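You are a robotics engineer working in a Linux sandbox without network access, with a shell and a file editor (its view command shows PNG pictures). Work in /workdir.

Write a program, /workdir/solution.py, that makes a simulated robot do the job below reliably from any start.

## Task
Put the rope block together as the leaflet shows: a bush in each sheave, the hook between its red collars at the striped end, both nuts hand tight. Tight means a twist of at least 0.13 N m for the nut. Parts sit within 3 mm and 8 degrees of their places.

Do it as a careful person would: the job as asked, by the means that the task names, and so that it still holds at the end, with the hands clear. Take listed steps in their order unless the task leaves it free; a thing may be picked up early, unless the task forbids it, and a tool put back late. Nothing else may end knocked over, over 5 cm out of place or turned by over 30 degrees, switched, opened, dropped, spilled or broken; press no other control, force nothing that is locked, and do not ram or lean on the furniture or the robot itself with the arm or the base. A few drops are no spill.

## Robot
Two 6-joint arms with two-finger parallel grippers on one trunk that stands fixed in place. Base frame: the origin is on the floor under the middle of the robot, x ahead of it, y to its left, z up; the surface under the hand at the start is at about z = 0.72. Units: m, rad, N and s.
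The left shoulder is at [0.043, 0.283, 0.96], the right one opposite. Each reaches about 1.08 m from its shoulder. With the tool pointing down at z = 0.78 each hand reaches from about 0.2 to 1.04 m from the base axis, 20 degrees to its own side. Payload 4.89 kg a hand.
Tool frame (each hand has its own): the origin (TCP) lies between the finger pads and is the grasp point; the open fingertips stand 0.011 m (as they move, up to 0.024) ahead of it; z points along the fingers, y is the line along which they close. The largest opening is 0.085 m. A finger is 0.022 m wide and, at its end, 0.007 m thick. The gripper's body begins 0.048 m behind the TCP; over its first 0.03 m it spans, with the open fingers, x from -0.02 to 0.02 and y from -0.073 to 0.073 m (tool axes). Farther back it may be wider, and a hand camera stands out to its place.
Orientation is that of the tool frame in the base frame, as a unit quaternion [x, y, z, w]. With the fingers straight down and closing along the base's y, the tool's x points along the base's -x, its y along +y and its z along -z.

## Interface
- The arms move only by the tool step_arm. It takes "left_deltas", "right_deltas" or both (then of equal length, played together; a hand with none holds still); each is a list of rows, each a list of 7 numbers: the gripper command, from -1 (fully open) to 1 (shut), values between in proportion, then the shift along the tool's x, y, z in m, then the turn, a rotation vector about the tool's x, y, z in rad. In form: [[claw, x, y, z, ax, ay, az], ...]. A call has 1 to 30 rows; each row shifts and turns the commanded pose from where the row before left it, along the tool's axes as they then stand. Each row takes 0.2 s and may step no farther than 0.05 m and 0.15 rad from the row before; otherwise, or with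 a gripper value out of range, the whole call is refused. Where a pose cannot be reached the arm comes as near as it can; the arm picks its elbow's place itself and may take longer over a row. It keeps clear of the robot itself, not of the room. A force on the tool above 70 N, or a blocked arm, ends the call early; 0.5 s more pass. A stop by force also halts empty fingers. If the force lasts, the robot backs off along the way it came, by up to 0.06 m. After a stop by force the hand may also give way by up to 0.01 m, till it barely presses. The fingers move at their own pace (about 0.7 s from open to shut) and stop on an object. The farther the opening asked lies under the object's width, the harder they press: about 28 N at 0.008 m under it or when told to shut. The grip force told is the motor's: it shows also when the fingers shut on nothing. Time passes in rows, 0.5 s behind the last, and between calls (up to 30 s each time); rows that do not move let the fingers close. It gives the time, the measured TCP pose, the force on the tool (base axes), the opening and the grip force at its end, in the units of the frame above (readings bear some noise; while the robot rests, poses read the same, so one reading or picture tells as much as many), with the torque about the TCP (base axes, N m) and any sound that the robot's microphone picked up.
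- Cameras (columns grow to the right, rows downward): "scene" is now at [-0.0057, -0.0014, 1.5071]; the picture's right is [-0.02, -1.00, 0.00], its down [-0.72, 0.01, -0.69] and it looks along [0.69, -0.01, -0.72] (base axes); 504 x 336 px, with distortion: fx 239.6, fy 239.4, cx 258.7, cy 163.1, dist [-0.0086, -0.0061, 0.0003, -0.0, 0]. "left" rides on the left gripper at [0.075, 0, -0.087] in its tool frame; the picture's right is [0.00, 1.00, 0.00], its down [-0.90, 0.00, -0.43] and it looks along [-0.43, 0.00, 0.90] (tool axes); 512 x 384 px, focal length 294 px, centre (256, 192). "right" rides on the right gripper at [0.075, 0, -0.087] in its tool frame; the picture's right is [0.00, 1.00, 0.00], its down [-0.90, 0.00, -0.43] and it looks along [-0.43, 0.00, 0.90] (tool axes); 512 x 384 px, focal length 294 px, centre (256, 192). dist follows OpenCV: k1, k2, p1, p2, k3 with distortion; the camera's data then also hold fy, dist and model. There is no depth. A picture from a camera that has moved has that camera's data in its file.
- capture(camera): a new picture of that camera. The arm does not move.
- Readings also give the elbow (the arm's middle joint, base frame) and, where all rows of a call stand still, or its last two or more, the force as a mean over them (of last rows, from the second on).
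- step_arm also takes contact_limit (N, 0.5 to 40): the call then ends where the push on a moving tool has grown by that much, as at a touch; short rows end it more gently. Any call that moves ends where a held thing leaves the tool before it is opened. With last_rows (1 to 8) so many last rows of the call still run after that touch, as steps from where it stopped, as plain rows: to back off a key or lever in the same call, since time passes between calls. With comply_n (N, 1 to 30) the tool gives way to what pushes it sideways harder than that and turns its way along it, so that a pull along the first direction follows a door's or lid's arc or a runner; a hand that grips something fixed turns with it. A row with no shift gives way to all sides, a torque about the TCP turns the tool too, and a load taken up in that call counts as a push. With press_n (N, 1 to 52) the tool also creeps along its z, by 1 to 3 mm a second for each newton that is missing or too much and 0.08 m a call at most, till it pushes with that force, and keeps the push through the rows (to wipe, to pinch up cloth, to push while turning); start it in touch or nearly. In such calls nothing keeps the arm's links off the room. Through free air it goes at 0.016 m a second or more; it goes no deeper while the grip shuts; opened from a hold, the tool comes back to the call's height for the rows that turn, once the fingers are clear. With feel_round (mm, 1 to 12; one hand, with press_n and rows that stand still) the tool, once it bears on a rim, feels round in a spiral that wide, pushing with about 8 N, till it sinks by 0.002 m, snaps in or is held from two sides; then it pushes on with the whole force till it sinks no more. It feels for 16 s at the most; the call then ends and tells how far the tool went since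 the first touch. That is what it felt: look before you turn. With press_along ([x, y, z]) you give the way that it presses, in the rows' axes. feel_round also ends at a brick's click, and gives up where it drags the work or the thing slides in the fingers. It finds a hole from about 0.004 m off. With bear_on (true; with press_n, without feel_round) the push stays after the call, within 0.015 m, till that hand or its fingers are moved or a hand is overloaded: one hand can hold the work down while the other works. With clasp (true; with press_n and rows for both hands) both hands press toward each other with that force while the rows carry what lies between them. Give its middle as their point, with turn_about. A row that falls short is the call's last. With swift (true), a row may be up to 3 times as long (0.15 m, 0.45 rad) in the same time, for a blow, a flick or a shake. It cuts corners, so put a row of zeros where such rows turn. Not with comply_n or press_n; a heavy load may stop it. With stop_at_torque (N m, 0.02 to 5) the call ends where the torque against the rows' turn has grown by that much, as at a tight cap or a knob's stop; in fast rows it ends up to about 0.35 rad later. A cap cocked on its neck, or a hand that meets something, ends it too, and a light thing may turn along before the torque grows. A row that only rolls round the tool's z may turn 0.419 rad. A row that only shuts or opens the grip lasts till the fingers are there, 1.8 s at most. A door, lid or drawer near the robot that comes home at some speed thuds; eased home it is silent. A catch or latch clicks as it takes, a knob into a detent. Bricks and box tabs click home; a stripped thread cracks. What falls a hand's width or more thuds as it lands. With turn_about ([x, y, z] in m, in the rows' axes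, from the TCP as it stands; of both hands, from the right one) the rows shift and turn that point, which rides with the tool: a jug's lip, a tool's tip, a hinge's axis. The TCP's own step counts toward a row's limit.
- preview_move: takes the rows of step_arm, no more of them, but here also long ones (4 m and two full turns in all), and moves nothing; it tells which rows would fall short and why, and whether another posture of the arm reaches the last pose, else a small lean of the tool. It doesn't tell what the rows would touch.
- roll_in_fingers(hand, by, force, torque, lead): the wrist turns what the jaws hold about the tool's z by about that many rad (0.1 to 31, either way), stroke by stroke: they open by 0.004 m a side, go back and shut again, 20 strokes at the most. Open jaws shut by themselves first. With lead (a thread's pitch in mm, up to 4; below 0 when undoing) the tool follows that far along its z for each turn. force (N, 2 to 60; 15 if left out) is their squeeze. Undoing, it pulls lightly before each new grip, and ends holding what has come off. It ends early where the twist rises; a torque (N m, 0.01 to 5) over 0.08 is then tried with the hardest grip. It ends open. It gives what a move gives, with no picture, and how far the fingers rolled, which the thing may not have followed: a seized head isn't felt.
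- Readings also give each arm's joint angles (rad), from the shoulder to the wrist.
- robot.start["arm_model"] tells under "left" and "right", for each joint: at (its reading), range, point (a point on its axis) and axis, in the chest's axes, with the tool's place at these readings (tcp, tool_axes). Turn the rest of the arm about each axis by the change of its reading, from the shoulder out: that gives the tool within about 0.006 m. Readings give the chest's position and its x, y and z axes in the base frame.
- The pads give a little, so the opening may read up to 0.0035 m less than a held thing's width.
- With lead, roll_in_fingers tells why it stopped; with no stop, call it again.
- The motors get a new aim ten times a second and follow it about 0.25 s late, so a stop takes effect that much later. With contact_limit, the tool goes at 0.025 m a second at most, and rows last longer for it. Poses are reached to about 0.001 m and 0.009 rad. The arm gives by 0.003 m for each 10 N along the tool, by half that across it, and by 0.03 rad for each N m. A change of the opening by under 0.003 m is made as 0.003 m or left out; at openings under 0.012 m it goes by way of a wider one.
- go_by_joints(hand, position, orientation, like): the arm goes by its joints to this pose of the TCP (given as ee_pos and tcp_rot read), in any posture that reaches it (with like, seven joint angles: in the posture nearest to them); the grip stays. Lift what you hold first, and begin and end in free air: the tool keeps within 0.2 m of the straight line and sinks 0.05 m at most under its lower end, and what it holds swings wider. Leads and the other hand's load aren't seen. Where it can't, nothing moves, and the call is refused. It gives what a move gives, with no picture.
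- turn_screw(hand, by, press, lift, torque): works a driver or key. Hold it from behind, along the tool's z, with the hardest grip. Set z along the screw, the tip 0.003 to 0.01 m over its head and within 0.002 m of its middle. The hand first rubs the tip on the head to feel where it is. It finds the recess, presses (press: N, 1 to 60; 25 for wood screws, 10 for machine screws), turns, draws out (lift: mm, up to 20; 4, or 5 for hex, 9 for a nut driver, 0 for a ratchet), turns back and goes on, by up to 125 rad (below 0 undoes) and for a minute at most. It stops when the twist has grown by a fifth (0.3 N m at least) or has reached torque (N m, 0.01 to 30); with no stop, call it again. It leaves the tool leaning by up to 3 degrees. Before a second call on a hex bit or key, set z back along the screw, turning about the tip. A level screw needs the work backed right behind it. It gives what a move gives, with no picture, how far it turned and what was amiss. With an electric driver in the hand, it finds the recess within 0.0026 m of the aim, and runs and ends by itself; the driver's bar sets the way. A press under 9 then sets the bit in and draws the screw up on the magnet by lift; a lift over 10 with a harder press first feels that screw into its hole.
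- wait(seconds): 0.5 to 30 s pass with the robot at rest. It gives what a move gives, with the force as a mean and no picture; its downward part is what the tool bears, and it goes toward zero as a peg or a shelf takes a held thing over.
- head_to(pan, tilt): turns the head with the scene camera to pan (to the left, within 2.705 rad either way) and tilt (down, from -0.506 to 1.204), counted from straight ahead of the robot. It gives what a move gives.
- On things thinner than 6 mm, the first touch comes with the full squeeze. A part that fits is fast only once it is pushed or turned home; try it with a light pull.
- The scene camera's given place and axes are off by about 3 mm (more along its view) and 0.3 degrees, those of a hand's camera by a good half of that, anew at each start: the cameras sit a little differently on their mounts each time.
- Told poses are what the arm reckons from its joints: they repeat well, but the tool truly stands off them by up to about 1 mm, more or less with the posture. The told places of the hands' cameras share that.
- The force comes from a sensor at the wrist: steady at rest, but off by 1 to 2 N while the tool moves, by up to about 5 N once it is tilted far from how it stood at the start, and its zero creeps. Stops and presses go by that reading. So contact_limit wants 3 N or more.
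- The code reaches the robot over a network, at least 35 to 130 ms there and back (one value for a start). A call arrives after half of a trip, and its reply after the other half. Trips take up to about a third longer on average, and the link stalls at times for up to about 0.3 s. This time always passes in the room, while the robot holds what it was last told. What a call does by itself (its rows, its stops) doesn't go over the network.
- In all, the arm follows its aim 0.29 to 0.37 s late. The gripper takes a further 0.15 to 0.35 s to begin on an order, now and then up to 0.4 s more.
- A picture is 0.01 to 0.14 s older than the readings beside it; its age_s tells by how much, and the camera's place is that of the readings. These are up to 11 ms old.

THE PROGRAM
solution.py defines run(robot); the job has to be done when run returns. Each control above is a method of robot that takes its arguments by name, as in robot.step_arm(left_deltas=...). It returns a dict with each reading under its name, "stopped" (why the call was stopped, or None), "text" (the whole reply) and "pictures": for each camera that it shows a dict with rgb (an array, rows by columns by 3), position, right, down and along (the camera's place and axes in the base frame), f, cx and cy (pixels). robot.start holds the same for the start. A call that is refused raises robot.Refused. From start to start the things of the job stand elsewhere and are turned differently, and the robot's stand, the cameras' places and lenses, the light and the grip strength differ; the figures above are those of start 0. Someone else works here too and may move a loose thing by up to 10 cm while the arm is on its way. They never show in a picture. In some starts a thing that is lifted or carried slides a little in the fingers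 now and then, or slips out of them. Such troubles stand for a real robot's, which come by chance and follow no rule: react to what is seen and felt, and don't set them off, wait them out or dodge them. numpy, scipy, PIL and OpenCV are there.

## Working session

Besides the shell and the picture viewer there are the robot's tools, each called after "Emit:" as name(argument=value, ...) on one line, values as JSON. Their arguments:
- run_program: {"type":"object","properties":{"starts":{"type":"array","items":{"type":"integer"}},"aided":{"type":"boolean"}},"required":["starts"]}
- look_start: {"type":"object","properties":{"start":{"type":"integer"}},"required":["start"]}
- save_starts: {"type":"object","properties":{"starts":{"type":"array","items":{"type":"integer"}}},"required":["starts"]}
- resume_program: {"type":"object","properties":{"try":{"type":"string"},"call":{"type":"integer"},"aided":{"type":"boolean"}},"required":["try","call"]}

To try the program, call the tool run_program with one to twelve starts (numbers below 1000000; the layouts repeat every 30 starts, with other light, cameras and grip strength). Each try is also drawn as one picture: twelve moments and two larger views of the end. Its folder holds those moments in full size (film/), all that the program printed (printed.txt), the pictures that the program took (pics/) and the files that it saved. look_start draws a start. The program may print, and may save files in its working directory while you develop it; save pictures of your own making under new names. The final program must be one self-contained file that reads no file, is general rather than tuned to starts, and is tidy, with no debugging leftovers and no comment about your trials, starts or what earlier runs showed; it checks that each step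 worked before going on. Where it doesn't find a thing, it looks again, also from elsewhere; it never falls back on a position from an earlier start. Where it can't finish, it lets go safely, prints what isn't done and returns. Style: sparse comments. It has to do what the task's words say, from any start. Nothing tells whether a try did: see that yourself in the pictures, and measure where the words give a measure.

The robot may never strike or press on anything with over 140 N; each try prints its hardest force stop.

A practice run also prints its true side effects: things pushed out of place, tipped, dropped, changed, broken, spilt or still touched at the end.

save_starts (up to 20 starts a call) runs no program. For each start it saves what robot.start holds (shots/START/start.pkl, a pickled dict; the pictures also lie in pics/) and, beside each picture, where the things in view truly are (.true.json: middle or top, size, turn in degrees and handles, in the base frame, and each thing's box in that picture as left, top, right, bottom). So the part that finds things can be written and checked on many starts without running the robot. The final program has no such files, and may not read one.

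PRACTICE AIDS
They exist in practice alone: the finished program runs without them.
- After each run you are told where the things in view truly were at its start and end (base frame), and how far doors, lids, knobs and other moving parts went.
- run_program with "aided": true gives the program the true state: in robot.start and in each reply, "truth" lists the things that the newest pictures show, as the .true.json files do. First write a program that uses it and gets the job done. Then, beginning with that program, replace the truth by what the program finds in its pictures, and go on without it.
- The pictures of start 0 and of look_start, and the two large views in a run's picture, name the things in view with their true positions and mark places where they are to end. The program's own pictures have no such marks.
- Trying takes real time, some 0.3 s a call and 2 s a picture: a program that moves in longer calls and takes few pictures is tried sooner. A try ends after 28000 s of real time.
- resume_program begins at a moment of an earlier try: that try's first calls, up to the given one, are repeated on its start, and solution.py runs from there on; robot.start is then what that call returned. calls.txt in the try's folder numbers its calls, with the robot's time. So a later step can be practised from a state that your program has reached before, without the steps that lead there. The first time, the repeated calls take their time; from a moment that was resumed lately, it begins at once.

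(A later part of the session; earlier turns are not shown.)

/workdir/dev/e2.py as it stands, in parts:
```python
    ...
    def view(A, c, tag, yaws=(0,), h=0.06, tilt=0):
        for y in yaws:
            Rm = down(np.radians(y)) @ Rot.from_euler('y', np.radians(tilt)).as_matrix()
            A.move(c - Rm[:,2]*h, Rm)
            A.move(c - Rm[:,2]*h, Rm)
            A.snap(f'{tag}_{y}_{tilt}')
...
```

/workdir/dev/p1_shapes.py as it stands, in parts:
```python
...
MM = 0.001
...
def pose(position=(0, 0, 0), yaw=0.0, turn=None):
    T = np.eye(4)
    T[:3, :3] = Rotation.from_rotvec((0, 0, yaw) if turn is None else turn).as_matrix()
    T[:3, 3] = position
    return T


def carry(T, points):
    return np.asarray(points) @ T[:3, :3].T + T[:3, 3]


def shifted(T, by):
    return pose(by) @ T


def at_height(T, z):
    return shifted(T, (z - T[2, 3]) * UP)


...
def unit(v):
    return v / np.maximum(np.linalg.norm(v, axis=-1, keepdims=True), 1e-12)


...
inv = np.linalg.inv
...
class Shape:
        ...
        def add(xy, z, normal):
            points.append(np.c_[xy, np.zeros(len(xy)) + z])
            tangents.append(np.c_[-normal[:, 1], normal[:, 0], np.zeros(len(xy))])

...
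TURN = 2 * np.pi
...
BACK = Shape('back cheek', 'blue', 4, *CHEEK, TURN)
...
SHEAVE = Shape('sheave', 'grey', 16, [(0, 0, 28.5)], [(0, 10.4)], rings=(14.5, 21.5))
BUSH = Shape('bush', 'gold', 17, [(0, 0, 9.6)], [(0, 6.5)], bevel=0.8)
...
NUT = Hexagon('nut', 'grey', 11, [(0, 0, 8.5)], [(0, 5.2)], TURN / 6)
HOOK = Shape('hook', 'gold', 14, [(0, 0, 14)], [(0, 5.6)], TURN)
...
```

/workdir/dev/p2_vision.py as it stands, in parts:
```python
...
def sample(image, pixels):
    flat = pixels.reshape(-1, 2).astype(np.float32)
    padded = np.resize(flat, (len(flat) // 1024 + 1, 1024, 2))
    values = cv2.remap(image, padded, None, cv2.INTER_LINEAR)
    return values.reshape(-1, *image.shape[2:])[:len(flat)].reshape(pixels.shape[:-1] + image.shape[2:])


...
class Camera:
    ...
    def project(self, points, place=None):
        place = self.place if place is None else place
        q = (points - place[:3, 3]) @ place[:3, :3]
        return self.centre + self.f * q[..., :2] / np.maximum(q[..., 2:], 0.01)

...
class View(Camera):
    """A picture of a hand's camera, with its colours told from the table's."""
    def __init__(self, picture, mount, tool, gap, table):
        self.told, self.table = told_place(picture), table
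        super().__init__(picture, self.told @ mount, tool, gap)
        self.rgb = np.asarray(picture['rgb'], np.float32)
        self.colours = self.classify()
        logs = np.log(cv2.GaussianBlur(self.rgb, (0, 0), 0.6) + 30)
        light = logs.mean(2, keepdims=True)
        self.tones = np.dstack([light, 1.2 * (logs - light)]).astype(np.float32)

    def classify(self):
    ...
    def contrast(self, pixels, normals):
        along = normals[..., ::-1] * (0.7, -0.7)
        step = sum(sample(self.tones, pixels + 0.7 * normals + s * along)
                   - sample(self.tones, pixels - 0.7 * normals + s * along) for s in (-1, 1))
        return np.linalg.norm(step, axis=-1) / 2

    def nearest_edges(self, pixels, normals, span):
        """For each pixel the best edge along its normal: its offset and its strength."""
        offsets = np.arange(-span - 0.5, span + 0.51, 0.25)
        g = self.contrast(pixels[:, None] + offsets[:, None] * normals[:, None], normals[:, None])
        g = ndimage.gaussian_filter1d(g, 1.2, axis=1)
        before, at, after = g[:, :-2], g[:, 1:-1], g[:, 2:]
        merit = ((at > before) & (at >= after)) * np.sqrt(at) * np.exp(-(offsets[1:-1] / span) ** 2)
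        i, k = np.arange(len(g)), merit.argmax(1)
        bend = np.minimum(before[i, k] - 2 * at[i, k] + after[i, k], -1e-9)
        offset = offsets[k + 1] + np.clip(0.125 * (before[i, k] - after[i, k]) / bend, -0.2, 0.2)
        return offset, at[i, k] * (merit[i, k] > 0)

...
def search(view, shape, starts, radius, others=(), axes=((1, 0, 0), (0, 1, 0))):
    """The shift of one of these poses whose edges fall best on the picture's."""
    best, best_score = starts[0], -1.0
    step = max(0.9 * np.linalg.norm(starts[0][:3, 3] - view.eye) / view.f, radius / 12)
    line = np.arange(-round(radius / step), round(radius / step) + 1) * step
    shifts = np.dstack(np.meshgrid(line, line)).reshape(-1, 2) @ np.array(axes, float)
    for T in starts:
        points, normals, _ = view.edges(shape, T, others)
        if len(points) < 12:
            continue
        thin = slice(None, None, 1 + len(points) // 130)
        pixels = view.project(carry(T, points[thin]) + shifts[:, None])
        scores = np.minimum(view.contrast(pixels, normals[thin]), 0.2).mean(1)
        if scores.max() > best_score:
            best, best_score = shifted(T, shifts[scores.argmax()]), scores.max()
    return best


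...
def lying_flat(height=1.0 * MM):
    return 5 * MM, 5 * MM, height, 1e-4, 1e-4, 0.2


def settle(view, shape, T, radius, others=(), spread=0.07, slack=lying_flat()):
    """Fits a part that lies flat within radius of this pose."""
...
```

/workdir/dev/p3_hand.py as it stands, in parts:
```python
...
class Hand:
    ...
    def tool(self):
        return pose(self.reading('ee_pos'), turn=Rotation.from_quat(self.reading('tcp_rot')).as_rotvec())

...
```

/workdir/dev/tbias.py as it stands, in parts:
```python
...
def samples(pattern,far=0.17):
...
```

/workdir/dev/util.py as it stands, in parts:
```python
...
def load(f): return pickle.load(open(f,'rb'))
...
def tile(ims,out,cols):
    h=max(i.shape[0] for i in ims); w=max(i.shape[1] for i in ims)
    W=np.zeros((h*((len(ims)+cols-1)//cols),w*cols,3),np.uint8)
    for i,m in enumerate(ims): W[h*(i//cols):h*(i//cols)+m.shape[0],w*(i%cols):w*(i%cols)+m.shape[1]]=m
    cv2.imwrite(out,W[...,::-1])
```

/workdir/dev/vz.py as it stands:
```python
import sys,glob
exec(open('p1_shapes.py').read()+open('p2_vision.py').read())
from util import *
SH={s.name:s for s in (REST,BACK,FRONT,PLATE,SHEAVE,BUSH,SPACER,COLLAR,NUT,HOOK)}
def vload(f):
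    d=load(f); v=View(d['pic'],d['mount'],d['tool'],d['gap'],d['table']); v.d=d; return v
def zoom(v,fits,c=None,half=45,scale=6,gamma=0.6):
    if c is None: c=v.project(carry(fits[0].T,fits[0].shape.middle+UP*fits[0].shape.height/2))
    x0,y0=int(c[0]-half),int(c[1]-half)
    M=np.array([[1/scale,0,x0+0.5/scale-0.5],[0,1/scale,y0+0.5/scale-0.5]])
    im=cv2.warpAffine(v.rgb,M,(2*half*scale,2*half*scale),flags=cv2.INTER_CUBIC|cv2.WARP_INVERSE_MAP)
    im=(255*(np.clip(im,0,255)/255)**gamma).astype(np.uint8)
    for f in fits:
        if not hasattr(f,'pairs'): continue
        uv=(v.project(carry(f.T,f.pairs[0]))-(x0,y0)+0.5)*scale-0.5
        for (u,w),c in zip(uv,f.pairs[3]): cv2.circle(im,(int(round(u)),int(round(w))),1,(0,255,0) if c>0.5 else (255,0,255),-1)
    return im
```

```bash
cd /workdir/dev; cp p2_vision.py old/p2_v013.py; cp p1_shapes.py old/p1_v013.py; cp p3_hand.py old/p3_v013.py; cp p4_task.py old/p4_v013.py
python3 - <<'E'
s=open('p2_vision.py').read()
s=s.replace("""        logs = np.log(cv2.GaussianBlur(self.rgb, (0, 0), 0.6) + 30)
        light = logs.mean(2, keepdims=True)
        self.tones = np.dstack([light, 1.2 * (logs - light)]).astype(np.float32)
""","""        smooth = cv2.GaussianBlur(self.rgb, (0, 0), 0.6)
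        light = smooth.mean(2, keepdims=True)
        self.tones = np.dstack([light, 1.2 * (smooth - light)])
        self.level = np.exp(cv2.GaussianBlur(np.log(light[..., 0] + 30), (0, 0), 3))
""")
s=s.replace("""        return np.linalg.norm(step, axis=-1) / 2
""","""        return np.linalg.norm(step, axis=-1) / 2
""")
s=s.replace("""        g = ndimage.gaussian_filter1d(g, 1.2, axis=1)
""","""        g = ndimage.gaussian_filter1d(g, 1.2, axis=1) / sample(self.level, pixels)[:, None]
""")
s=s.replace("""        scores = np.minimum(view.contrast(pixels, normals[thin]), 0.2).mean(1)
""","""        strength = view.contrast(pixels, normals[thin]) / np.maximum(sample(view.level, pixels), 30)
        scores = np.minimum(strength, 0.2).mean(1)
""")
open('p2_vision.py','w').write(s)
E
python3 tbias.py '../runs/013*/v*.pkl'
```

```text
bush          start0   2 dz   1.8 fw   1.0 sd   0.6 m 0.87 | 2 dz   2.1 fw   1.0 sd   0.7 m 0.93 | 3 dz   1.8 fw   0.8 sd   0.6 m 0.95
bush          start11  2 dz   2.2 fw  -1.4 sd  -1.7 m 0.79 | 2 dz   2.4 fw  -1.6 sd  -1.5 m 0.89 | 2 dz   3.4 fw  -1.6 sd  -1.9 m 0.98
bush          start17  2 dz   2.2 fw  -0.1 sd  -0.3 m 0.81 | 2 dz   2.7 fw  -0.1 sd  -0.3 m 0.87 | 2 dz   4.1 fw  -0.2 sd  -0.5 m 0.92
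bush          start22  3 dz   2.7 fw   0.9 sd   0.2 m 0.58 | 3 dz   2.4 fw   0.5 sd   0.1 m 0.82 | 3 dz   0.9 fw   0.6 sd  -0.3 m 0.92
collar        start0   2 dz   0.2 fw   0.9 sd  -0.5 m 0.97 | 2 dz   0.0 fw   1.0 sd  -0.5 m 0.96 | 2 dz  -0.1 fw   0.7 sd  -0.3 m 0.96
collar        start11  2 dz   0.1 fw  -0.9 sd  -1.2 m 0.91 | 2 dz  -0.3 fw  -1.1 sd  -1.3 m 0.95 | 2 dz  -0.9 fw  -1.2 sd  -1.7 m 0.96
collar        start17  2 dz   0.2 fw   0.8 sd  -0.4 m 0.94 | 2 dz  -0.1 fw   0.8 sd  -0.3 m 0.94 | 3 dz  -0.4 fw   0.1 sd  -0.2 m 0.96
collar        start22  2 dz   1.3 fw   1.4 sd  -0.2 m 0.88 | 2 dz   0.1 fw   1.4 sd  -0.3 m 0.88 | 2 dz  -1.0 fw   0.8 sd  -0.2 m 0.91
front cheek   start0   1 dz   0.4 fw   0.4 sd  -1.6 m 0.95 | 1 dz   0.5 fw   0.3 sd  -1.5 m 0.96 | 1 dz   0.3 fw   0.4 sd  -1.9 m 0.99
front cheek   start11  1 dz   0.2 fw   2.0 sd  -1.9 m 0.99 | 1 dz   0.3 fw   2.3 sd  -2.1 m 1.00 | 1 dz  -0.1 fw   1.7 sd  -2.4 m 1.00
front cheek   start17  1 dz   0.4 fw  -0.1 sd  -1.1 m 0.92 | 1 dz   0.1 fw  -0.2 sd  -1.2 m 0.98 | 1 dz   0.1 fw  -0.9 sd  -0.8 m 1.00
front cheek   start22  1 dz   0.5 fw  -1.8 sd   0.7 m 0.94 | 1 dz   0.4 fw  -1.6 sd   0.6 m 0.98 | 1 dz   0.4 fw  -1.6 sd   0.9 m 1.00
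hook          start0   1 dz  -0.0 fw  -0.7 sd   1.7 m 0.75 | 1 dz  -0.1 fw  -0.9 sd   1.5 m 0.81 | 1 dz   1.6 fw  -0.6 sd   1.5 m 0.70
hook          start11  1 dz  -0.4 fw  -1.2 sd  -0.7 m 0.75 | 1 dz  -0.7 fw  -1.3 sd  -0.7 m 0.75 | 1 dz   0.9 fw  -1.1 sd  -0.8 m 0.74
hook          start17  1 dz  -0.3 fw   0.3 sd   1.5 m 0.70 | 1 dz  -0.2 fw   0.2 sd   1.7 m 0.75 | 1 dz   1.2 fw  -0.2 sd   1.0 m 0.73
hook          start22  2 dz   1.7 fw   0.5 sd   1.1 m 0.58 | 3 dz   1.5 fw   0.3 sd   1.2 m 0.60 | 7 dz   2.8 fw   0.8 sd   0.6 m 0.59
middle plate  start0   1 dz   0.1 fw   0.4 sd  -1.6 m 0.98 | 1 dz   0.4 fw   0.1 sd  -1.5 m 1.00 | 1 dz   0.5 fw   0.4 sd  -1.4 m 1.00
middle plate  start11  1 dz   0.3 fw   1.4 sd  -2.0 m 1.00 | 1 dz   0.5 fw   1.1 sd  -1.9 m 1.00 | 1 dz   0.2 fw   1.0 sd  -1.9 m 1.00
middle plate  start17  1 dz   0.5 fw  -0.8 sd  -0.8 m 0.98 | 1 dz   0.5 fw  -0.8 sd  -1.0 m 1.00 | 1 dz   0.7 fw  -1.2 sd  -0.8 m 1.00
middle plate  start22  1 dz   0.5 fw  -1.5 sd   0.9 m 1.00 | 1 dz   0.5 fw  -1.5 sd   0.9 m 1.00 | 1 dz   0.6 fw  -1.6 sd   1.0 m 1.00
nut           start0   2 dz   0.8 fw  -0.0 sd  -1.5 m 0.98 | 2 dz   0.9 fw  -0.1 sd  -1.4 m 1.00 | 2 dz   1.0 fw  -0.1 sd  -1.5 m 1.00
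nut           start11  2 dz   0.9 fw  -0.2 sd  -1.5 m 0.98 | 2 dz   0.7 fw  -0.5 sd  -1.7 m 0.99 | 2 dz   1.0 fw  -0.4 sd  -1.7 m 1.00
nut           start17  2 dz   1.1 fw  -0.3 sd  -0.3 m 0.97 | 2 dz   1.2 fw  -0.4 sd  -0.4 m 0.98 | 3 dz   0.8 fw  -0.9 sd  -0.3 m 1.00
nut           start22  2 dz   2.4 fw   0.9 sd   0.1 m 0.95 | 2 dz   2.0 fw   0.5 sd  -0.0 m 0.99 | 2 dz   1.4 fw   0.5 sd  -0.2 m 1.00
sheave        start0   2 dz   1.0 fw  -0.2 sd  -0.3 m 0.72 | 2 dz   1.9 fw  -0.2 sd  -0.3 m 0.74 | 2 dz   2.1 fw  -0.6 sd  -0.4 m 0.86
sheave        start11  2 dz   0.9 fw  -1.8 sd  -0.6 m 0.69 | 2 dz   1.5 fw  -1.9 sd  -0.7 m 0.78 | 2 dz   1.8 fw  -2.2 sd  -0.9 m 0.88
sheave        start17  2 dz   1.8 fw  -1.6 sd   0.1 m 0.54 | 2 dz   2.1 fw  -1.5 sd   0.2 m 0.65 | 2 dz   2.9 fw  -1.5 sd   0.4 m 0.77
sheave        start22  4 dz   2.5 fw   0.4 sd  -0.8 m 0.39 | 4 dz   3.3 fw   0.1 sd  -0.9 m 0.47 | 5 dz   4.0 fw  -0.5 sd  -0.3 m 0.68
spacer        start0   2 dz   0.0 fw  -0.1 sd  -0.2 m 0.96 | 2 dz  -0.3 fw   0.1 sd  -0.0 m 0.94 | 2 dz  -0.7 fw   0.0 sd  -0.3 m 0.97
spacer        start11  2 dz   0.0 fw  -1.8 sd  -1.1 m 0.94 | 2 dz  -0.6 fw  -1.9 sd  -1.1 m 0.94 | 2 dz  -0.5 fw  -2.1 sd  -1.2 m 0.97
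spacer        start17  2 dz  -0.0 fw  -1.2 sd  -0.3 m 0.94 | 2 dz  -0.5 fw  -0.9 sd  -0.3 m 0.94 | 2 dz  -0.9 fw  -1.1 sd  -0.0 m 0.97
spacer        start22  2 dz   0.4 fw   1.2 sd  -0.2 m 0.88 | 2 dz  -1.0 fw   0.8 sd  -0.3 m 0.93 | 2 dz  -2.5 fw   0.7 sd  -0.3 m 0.93
```

```bash
cd /workdir/dev; cat > t.py <<'E'
import sys
sys.argv=['x']; exec(open('tbias.py').read().split("if __name__")[0])
ims=[]; got=set()
for pat in ('../runs/013_start11/v*.pkl','../runs/013_start22/v*.pkl'):
  for f,v,sh,T in samples(pat):
    h=v.tool[2,3]-T[2,3]
    if sh not in (BUSH,SHEAVE,HOOK) or not 0.035<h<0.07 or (sh,pat) in got: continue
    got.add((sh,pat))
    b=settle(v,sh,shifted(T,(0,0,v.table-0.72)),3*MM,slack=lying_flat(0.05*MM))
    half,sc={BUSH:(32,9),SHEAVE:(72,4),HOOK:(144,2)}[sh]
    ims.append(zoom(v,[b],half=half,scale=sc))
tile(ims,'m.png',3)
E
python3 t.py
```

```text
(no output)
```

View /workdir/dev/m.png

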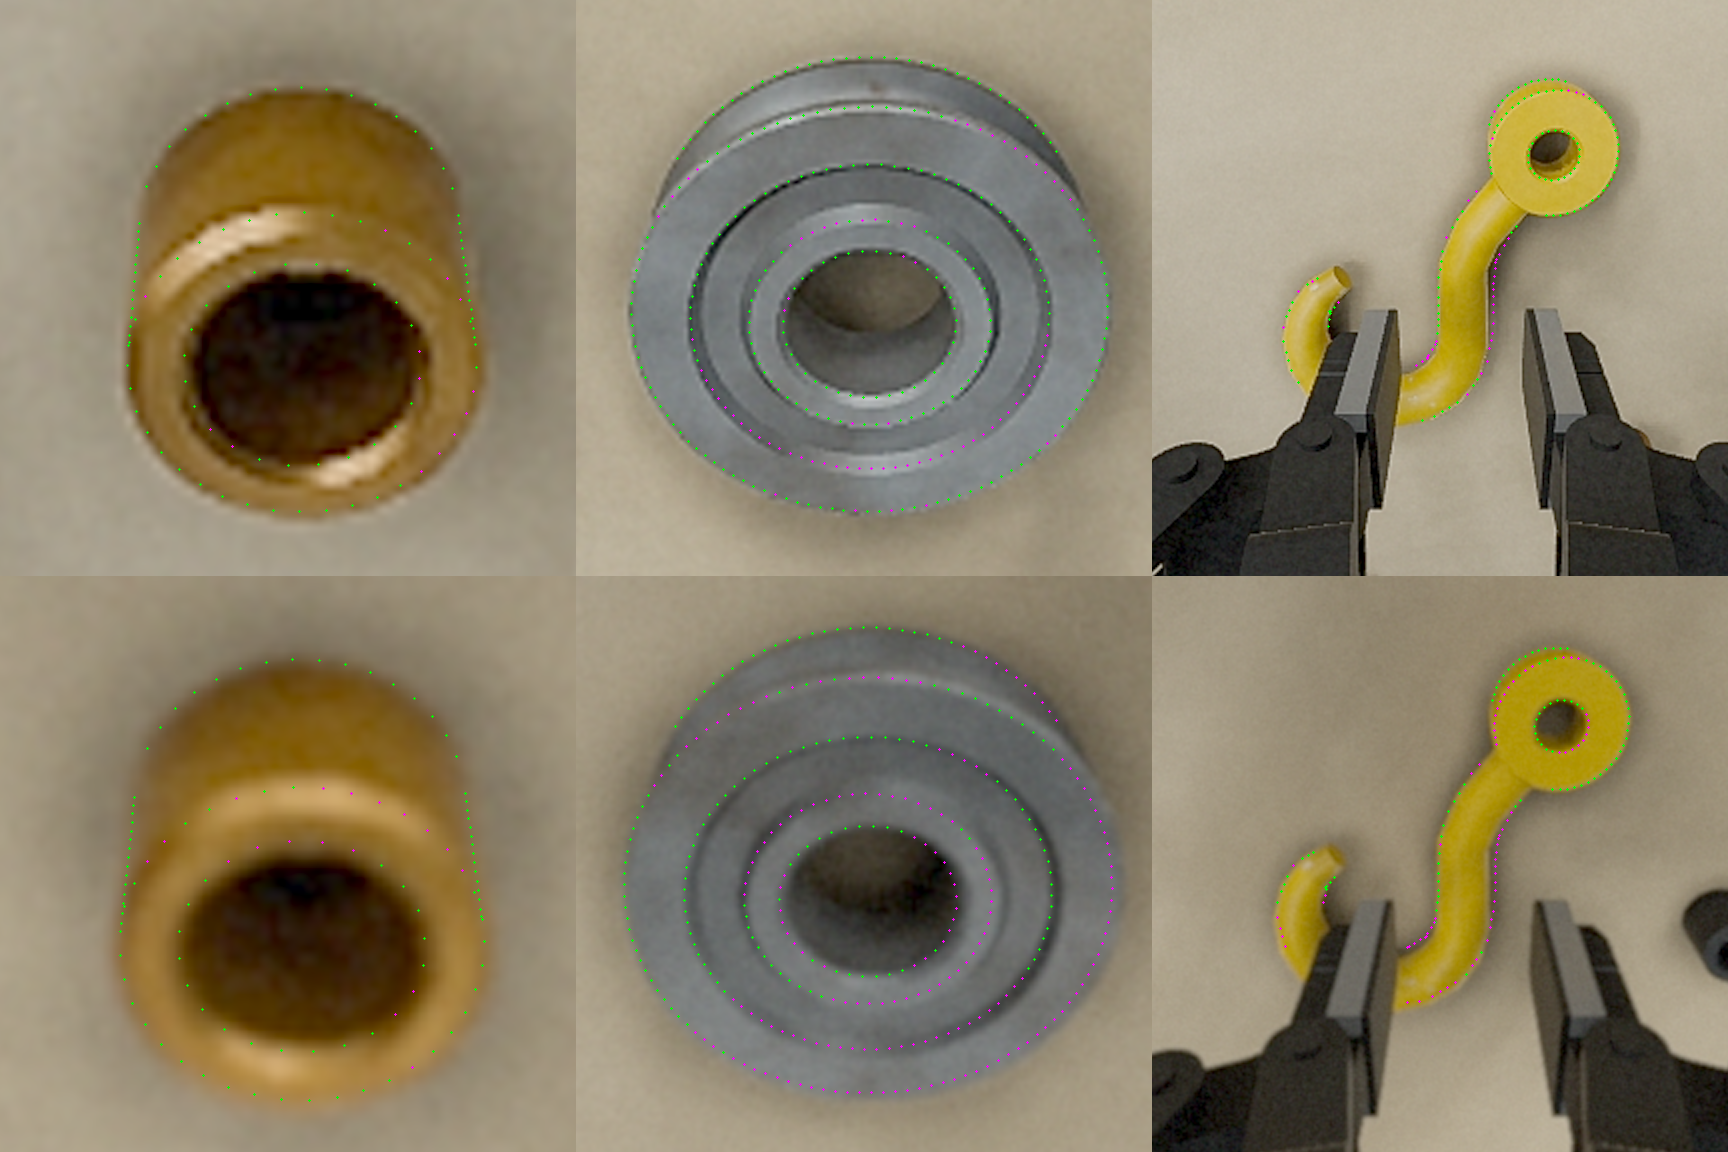

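```bash
cd /workdir/dev; cat > tcal.py <<'E'
import sys
exec(open('tbias.py').read().split("if __name__")[0])
def solve(fits,table=0.72,mount0=np.eye(4)):
    def unpack(v):
        block = fits[0].T @ pose(v[6:9] * (0.02, 0.02, 0), v[9] * 0.2)
        return (mount0 @ pose(v[:3] * 1.5 * MM, turn=v[3:6] * 0.003), at_height(block, table + v[8] * 0.5 * MM))
    def misses(v):
        mount, block = unpack(v)
        out = [v]
        for fit, wobble in zip(fits, v[10:].reshape(-1, 3)):
            points, found, normals, trust = fit.pairs
            pixels = fit.view.project(carry(block, points), shifted(fit.view.told @ mount, wobble * 0.25 * MM))
            out.append(((pixels - found) * normals).sum(1) * trust)
        return np.concatenate(out)
    r=least_squares(misses, np.zeros(10 + 3 * len(fits)))
    return unpack(r.x),r.x
def recal(run):
    F={'left':[],'right':[]}; old={}
    for f in sorted(glob.glob(run+'/v*.pkl')):
        d=load(f)
        if d['calibrated']: old.setdefault(d['side'],d['mount'])
        if d['block'] is None or d['calibrated']: continue
        v=vload(f)
        if np.linalg.norm(v.project(carry(d['block'],BACK.middle))-(256,140))>100: continue
        fit=settle(v,BACK,at_height(d['block'],0.72),8*MM,(),0.03,lying_flat(2*MM))
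        if fit.seen>0.4: F[d['side']].append(fit)
    out={}
    for s in F:
        (m,b),x=solve(F[s][-5:]); out[s]=m,b[2,3]
        print(run,s,len(F[s]),'old',old[s][:3,3]*1000,'new',m[:3,3]*1000,Rotation.from_matrix(m[:3,:3]).as_rotvec()*1000,'table %.1f'%(b[2,3]*1000),'z',[round(f.T[2,3]*1000-720,1) for f in F[s]],'m',np.array([f.match for f in F[s]]))
    return out
if __name__=='__main__':
  C={r:recal(r) for r in sorted(glob.glob('../runs/013*'))}
  pickle.dump(C,open('cal013.pkl','wb'))
E
python3 tcal.py 2>&1 | sed 's/np.float64//g'; grep -h "gap 0" ../runs/013*/log.txt | grep held | awk '{print $4,$NF}' | sort | uniq -c
```

```text
../runs/013_start0 left 5 old [-0.44 -0.28 -1.82] new [-0.35 -0.17 -1.87] [-0.74 -0.45 -0.91] table 719.8 z [(-1.6), (-1.8), (-2.0), (-1.9), (-1.7)] m [0.94 0.92 0.91 0.93 0.91]
../runs/013_start0 right 5 old [-1.92  0.6  -1.48] new [-1.88  0.64 -1.45] [ 1.98 -2.35 -0.65] table 719.9 z [(-1.4), (-1.5), (-2.0), (-1.7), (-1.0)] m [0.92 0.92 0.91 0.91 0.91]
../runs/013_start11 left 5 old [ 0.82 -0.09 -2.13] new [ 0.64 -0.02 -2.43] [ 0.39 -0.29  0.44] table 719.9 z [(-2.0), (-2.1), (-2.9), (-2.4), (-1.5)] m [0.91 0.94 0.92 0.91 0.81]
Traceback (most recent call last):
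  File "/workdir/dev/tcal.py", line 33, in <module>
    C={r:recal(r) for r in sorted(glob.glob('../runs/013*'))}
         ~~~~~^^^
  File "/workdir/dev/tcal.py", line 30, in recal
    print(run,s,len(F[s]),'old',old[s][:3,3]*1000,'new',m[:3,3]*1000,Rotation.from_matrix(m[:3,:3]).as_rotvec()*1000,'table %.1f'%(b[2,3]*1000),'z',[round(f.T[2,3]*1000-720,1) for f in F[s]],'m',np.array([f.match for f in F[s]]))
                                ~~~^^^
KeyError: 'right'
      5 bush 0.0192
      2 bush 0.02
      2 bush 0.0201
      2 collar 0.0227
      1 collar 0.0235
      1 collar 0.0237
      2 collar 0.0239
      3 collar 0.024
      1 collar 0.0241
      4 front 0.0659
      1 front 0.066
      1 hook 0.0124
      1 hook 0.0127
      1 hook 0.0128
      1 hook 0.0129
      5 middle 0.0659
      1 middle 0.066
      1 nut 0.0166
      4 nut 0.0167
      1 nut 0.017
      2 nut 0.0173
      1 sheave 0.057
      1 sheave 0.0572
      2 sheave 0.0573
      1 sheave 0.0575
      2 sheave 0.0577
      1 sheave 0.0579
      4 spacer 0.017
      3 spacer 0.0173
      1 spacer 0.0179
      1 spacer 0.018
      1 spacer 0.0181
```

```bash
cd /workdir/dev; sed -i "s/        (m,b),x=solve(F\[s\]\[-5:\])/        if s not in old: continue\n        (m,b),x=solve(F[s][-5:])/" tcal.py; python3 tcal.py 2>&1 | sed 's/np.float64//g'; grep -h calibrated ../runs/013*/log.txt
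cat > tmodel.py <<'E'
import sys
exec(open('tbias.py').read().split("if __name__")[0])
C=load('cal013.pkl')
def vload(f):
    d=load(f); m,tb=C[f.rsplit('/',1)[0]][d['side']]
    v=View(d['pic'],m,d['tool'],d['gap'],tb); v.d=d; return v
# radial profile: mean offset (mm, outward +) of found edges by edge group
G={}
for f,v,sh,T in samples('../runs/013*/v*.pkl'):
    if sh.period==TURN: continue
    if v.tool[2,3]-T[2,3]>0.07: continue
    b=settle(v,sh,shifted(T,(0,0,v.table-0.72)),3*MM,slack=lying_flat(0.05*MM))
    P,found,normals,close=b.pairs
    W=carry(b.T,P); px=v.project(W)
    off,st=v.nearest_edges(px,normals,3)
    rad=unit(P*(1,1,0)); dpx=((v.project(carry(b.T,P+rad*MM))-px)*normals).sum(1)
    eye=carry(inv(b.T),v.eye); side=rad[:,:2]@unit(eye[:2])
    for p,o,s,d,sd in zip(P,off,st,dpx,side):
        if s<0.06: continue
        r=np.hypot(*p[:2])*1000 if sh is not NUT else (8.5 if np.hypot(*p[:2])>0.007 else 5.2)
        z=p[2]*1000; z='top' if z>sh.height*1000-1.1 else 'bot' if z<1.1 else 'flank'
        G.setdefault((sh.name,round(r,1),z,'near' if sd>0.6 else 'far' if sd<-0.6 else 'side'),{}).setdefault(f.split('/')[-2][9:],[]).append(o/d)
for k in sorted(G): print('%-34s'%(k,),' | '.join('%s %4d %5.2f ±%.2f'%(r,len(e),np.median(e),np.std(e)) for r,e in sorted(G[k].items())))
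E
python3 tmodel.py | sed 's/np.float64//'
```

```text
../runs/013_start0 left 5 old [-0.44 -0.28 -1.82] new [-0.35 -0.17 -1.87] [-0.74 -0.45 -0.91] table 719.8 z [(-1.6), (-1.8), (-2.0), (-1.9), (-1.7)] m [0.94 0.92 0.91 0.93 0.91]
../runs/013_start0 right 5 old [-1.92  0.6  -1.48] new [-1.88  0.64 -1.45] [ 1.98 -2.35 -0.65] table 719.9 z [(-1.4), (-1.5), (-2.0), (-1.7), (-1.0)] m [0.92 0.92 0.91 0.91 0.91]
../runs/013_start11 left 5 old [ 0.82 -0.09 -2.13] new [ 0.64 -0.02 -2.43] [ 0.39 -0.29  0.44] table 719.9 z [(-2.0), (-2.1), (-2.9), (-2.4), (-1.5)] m [0.91 0.94 0.92 0.91 0.81]
../runs/013_start17 left 5 old [-0.05  0.9  -1.37] new [-0.02  0.74 -1.18] [-0.39  1.94 -1.86] table 719.4 z [(-2.4), (-2.1), (-2.3), (-1.9), (-1.8)] m [0.93 0.91 0.91 0.91 0.91]
../runs/013_start17 right 5 old [-1.08  0.49  0.27] new [-1.03  0.43  0.52] [-0.11 -1.67 -1.34] table 720.1 z [(0.5), (0.2), (0.4), (0.3), (0.1)] m [0.92 0.9  0.92 0.92 0.89]
../runs/013_start22 left 4 old [1.08 2.05 2.13] new [1.05 2.12 2.32] [1.9  1.88 0.22] table 720.1 z [(1.7), (1.2), (1.4), (0.8)] m [0.95 0.93 0.93 0.89]
../runs/013_start22 right 6 old [-0.98  0.2   3.53] new [-0.97 -0.31  4.78] [ 0.19 -0.62  0.04] table 720.1 z [(4.7), (4.0), (4.7), (4.5), (4.4), (4.1)] m [0.92 0.87 0.91 0.89 0.89 0.86]
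[29 48s] calibrated left True table 719.7 [-0.44 -0.28 -1.82]
[40 69s] calibrated right True table 719.7 [-1.92  0.6  -1.48]
[29 44s] calibrated left True table 719.5 [ 0.82 -0.09 -2.13]
[34 53s] calibrated right False table 720.0 [0. 0. 0.]
[29 48s] calibrated left True table 719.3 [-0.05  0.9  -1.37]
[40 70s] calibrated right True table 720.0 [-1.08  0.49  0.27]
[45 70s] calibrated left True table 720.1 [1.08 2.05 2.13]
[56 91s] calibrated right True table 720.0 [-0.98  0.2   3.53]
('bush', (6.5), 'top', 'far') 0   28 -0.01 ±0.29 | 11   30  0.01 ±0.46 | 17   28 -0.03 ±0.36 | 22   44 -0.32 ±0.53
('bush', (6.5), 'top', 'near') 0   28 -0.34 ±0.14 | 11   30 -0.30 ±0.17 | 17   28 -0.41 ±0.14 | 22   44 -0.46 ±0.15
('bush', (6.5), 'top', 'side') 0   40  0.11 ±0.34 | 11   36  0.12 ±0.43 | 17   40  0.08 ±0.33 | 22   56  0.11 ±0.30
('bush', (9.6), 'bot', 'near') 0   48  0.01 ±0.07 | 11   48  0.04 ±0.13 | 17   46  0.01 ±0.08 | 22   70  0.02 ±0.08
('bush', (9.6), 'bot', 'side') 0   19  0.06 ±0.09 | 11   20  0.10 ±0.19 | 17   21  0.14 ±0.13 | 22   31  0.11 ±0.18
('bush', (9.6), 'flank', 'side') 0  120  0.03 ±0.33 | 11  120  0.07 ±0.30 | 17  120  0.11 ±0.24 | 22  178  0.07 ±0.32
('bush', (9.6), 'top', 'far') 0   48  0.36 ±0.12 | 11   48  0.40 ±0.12 | 17   46  0.42 ±0.15 | 22   70  0.15 ±0.10
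('bush', (9.6), 'top', 'near') 0   48  0.23 ±0.30 | 11   46  0.28 ±0.40 | 17   46  0.27 ±0.38 | 22   70  0.54 ±0.49
('bush', (9.6), 'top', 'side') 0   64  0.24 ±0.50 | 11   64  0.21 ±0.36 | 17   68  0.27 ±0.45 | 22  100  0.19 ±0.39
('collar', (5.6), 'top', 'far') 0   28 -0.29 ±0.07 | 11   28 -0.30 ±0.06 | 17   28 -0.30 ±0.30 | 22   30 -0.44 ±0.08
('collar', (5.6), 'top', 'near') 0   28  0.02 ±0.08 | 11   28 -0.04 ±0.05 | 17   28 -0.08 ±0.13 | 22   30 -0.26 ±0.09
('collar', (5.6), 'top', 'side') 0   40 -0.17 ±0.21 | 11   40 -0.21 ±0.13 | 17   40 -0.24 ±0.27 | 22   36 -0.33 ±0.19
('collar', (12.0), 'bot', 'near') 0   58  0.03 ±0.16 | 11   56  0.03 ±0.22 | 17   58 -0.02 ±0.19 | 22   56 -0.16 ±0.25
('collar', (12.0), 'bot', 'side') 0   17 -0.06 ±0.06 | 11   18 -0.06 ±0.12 | 17   17 -0.08 ±0.10 | 22   17 -0.13 ±0.09
('collar', (12.0), 'flank', 'side') 0   80 -0.10 ±0.17 | 11   80 -0.16 ±0.25 | 17   80 -0.13 ±0.20 | 22   80 -0.09 ±0.21
('collar', (12.0), 'top', 'far') 0   58  0.10 ±0.06 | 11   56  0.06 ±0.06 | 17   58  0.02 ±0.10 | 22   56 -0.02 ±0.06
('collar', (12.0), 'top', 'near') 0   57 -0.01 ±0.28 | 11   56  0.01 ±0.20 | 17   57  0.00 ±0.37 | 22   47  0.24 ±0.33
('collar', (12.0), 'top', 'side') 0   76  0.07 ±0.24 | 11   80  0.04 ±0.27 | 17   76  0.05 ±0.21 | 22   80 -0.01 ±0.31
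('nut', 5.2, 'top', 'far')         0   28  0.10 ±0.05 | 11   30  0.08 ±0.05 | 17   29  0.04 ±0.05 | 22   28 -0.15 ±0.05
('nut', 5.2, 'top', 'near')        0   28  0.01 ±0.05 | 11   30 -0.01 ±0.05 | 17   29 -0.06 ±0.05 | 22   28 -0.31 ±0.06
('nut', 5.2, 'top', 'side')        0   40  0.08 ±0.04 | 11   36  0.03 ±0.04 | 17   38  0.01 ±0.05 | 22   40 -0.14 ±0.07
('nut', 8.5, 'bot', 'near')        0   44  0.10 ±0.10 | 11   40  0.11 ±0.09 | 17   38  0.12 ±0.10 | 22   44  0.01 ±0.10
('nut', 8.5, 'bot', 'side')        0    4  0.14 ±0.04 | 11    5  0.17 ±0.14 | 17    5  0.17 ±0.13 | 22    4  0.14 ±0.05
('nut', 8.5, 'top', 'far')         0   44  0.06 ±0.07 | 11   42  0.08 ±0.06 | 17   43  0.09 ±0.04 | 22   44  0.21 ±0.06
('nut', 8.5, 'top', 'near')        0   44  0.01 ±0.07 | 11   42  0.01 ±0.08 | 17   43  0.04 ±0.07 | 22   44  0.20 ±0.10
('nut', 8.5, 'top', 'side')        0   56  0.04 ±0.06 | 11   60  0.05 ±0.05 | 17   58  0.09 ±0.06 | 22   56  0.16 ±0.10
('sheave', (10.4), 'top', 'far') 0   48 -0.52 ±0.19 | 11   48 -0.59 ±0.19 | 17   48 -0.30 ±0.28 | 22   96 -0.50 ±0.48
('sheave', (10.4), 'top', 'near') 0   48  0.46 ±0.24 | 11   48  0.58 ±0.17 | 17   48  0.31 ±0.23 | 22   96  0.26 ±0.21
('sheave', (10.4), 'top', 'side') 0   64 -0.23 ±0.41 | 11   64 -0.15 ±0.43 | 17   64 -0.13 ±0.42 | 22  128  0.08 ±0.47
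('sheave', (14.5), 'top', 'far') 0   70  0.17 ±0.22 | 11   63  0.17 ±0.15 | 17   67  0.42 ±0.25 | 22   92  0.34 ±0.22
('sheave', (14.5), 'top', 'near') 0   47 -0.22 ±0.21 | 11   55 -0.18 ±0.13 | 17   41 -0.35 ±0.22 | 22   80 -0.18 ±0.18
('sheave', (14.5), 'top', 'side') 0   99 -0.03 ±0.12 | 11   97 -0.03 ±0.09 | 17   96  0.03 ±0.14 | 22  187  0.03 ±0.11
('sheave', (21.5), 'top', 'far') 0   81  0.62 ±0.17 | 11   84  0.64 ±0.13 | 17   79  0.95 ±0.60 | 22  150  0.76 ±0.21
('sheave', (21.5), 'top', 'near') 0  104  0.28 ±0.17 | 11  104  0.33 ±0.13 | 17  103  0.08 ±0.24 | 22  190  0.27 ±0.24
('sheave', (21.5), 'top', 'side') 0  144  0.45 ±0.14 | 11  144  0.45 ±0.11 | 17  146  0.49 ±0.20 | 22  288  0.43 ±0.17
('sheave', (28.5), 'bot', 'near') 0  136  0.16 ±0.19 | 11  136  0.21 ±0.13 | 17  136  0.03 ±0.22 | 22  276  0.18 ±0.19
('sheave', (28.5), 'bot', 'side') 0   16  0.31 ±0.17 | 11   18  0.32 ±0.12 | 17   16  0.24 ±0.22 | 22   27  0.27 ±0.14
('sheave', (28.5), 'top', 'far') 0  136  0.27 ±0.18 | 11  136  0.18 ±0.16 | 17  136  0.56 ±0.24 | 22  276  0.41 ±0.26
('sheave', (28.5), 'top', 'near') 0  132  0.05 ±0.39 | 11  132 -0.10 ±0.46 | 17  128  0.33 ±0.39 | 22  231 -0.01 ±0.48
('sheave', (28.5), 'top', 'side') 0  191  0.28 ±0.29 | 11  192  0.25 ±0.21 | 17  191  0.35 ±0.25 | 22  374  0.36 ±0.23
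('spacer', (5.6), 'top', 'far') 0   28 -0.23 ±0.06 | 11   29 -0.24 ±0.25 | 17   28 -0.30 ±0.07 | 22   28 -0.26 ±0.26
('spacer', (5.6), 'top', 'near') 0   28  0.05 ±0.19 | 11   29  0.14 ±0.16 | 17   28 -0.02 ±0.13 | 22   28  0.09 ±0.17
('spacer', (5.6), 'top', 'side') 0   40 -0.06 ±0.34 | 11   38  0.12 ±0.42 | 17   40  0.17 ±0.36 | 22   37  0.17 ±0.28
('spacer', (9.0), 'bot', 'near') 0   43  0.03 ±0.06 | 11   42  0.01 ±0.06 | 17   44 -0.02 ±0.04 | 22   42 -0.20 ±0.11
('spacer', (9.0), 'bot', 'side') 0   17 -0.03 ±0.06 | 11   19 -0.04 ±0.05 | 17   16 -0.07 ±0.04 | 22   17 -0.23 ±0.07
('spacer', (9.0), 'flank', 'side') 0  120 -0.11 ±0.09 | 11  120 -0.11 ±0.09 | 17  120 -0.12 ±0.09 | 22  120 -0.30 ±0.12
('spacer', (9.0), 'top', 'far') 0   43  0.13 ±0.06 | 11   42  0.10 ±0.05 | 17   44  0.08 ±0.05 | 22   42 -0.02 ±0.05
('spacer', (9.0), 'top', 'near') 0   42 -0.01 ±0.31 | 11   41 -0.05 ±0.29 | 17   43  0.00 ±0.43 | 22   33  0.15 ±0.38
('spacer', (9.0), 'top', 'side') 0   58  0.06 ±0.21 | 11   60  0.03 ±0.27 | 17   56  0.02 ±0.22 | 22   59 -0.07 ±0.26
```

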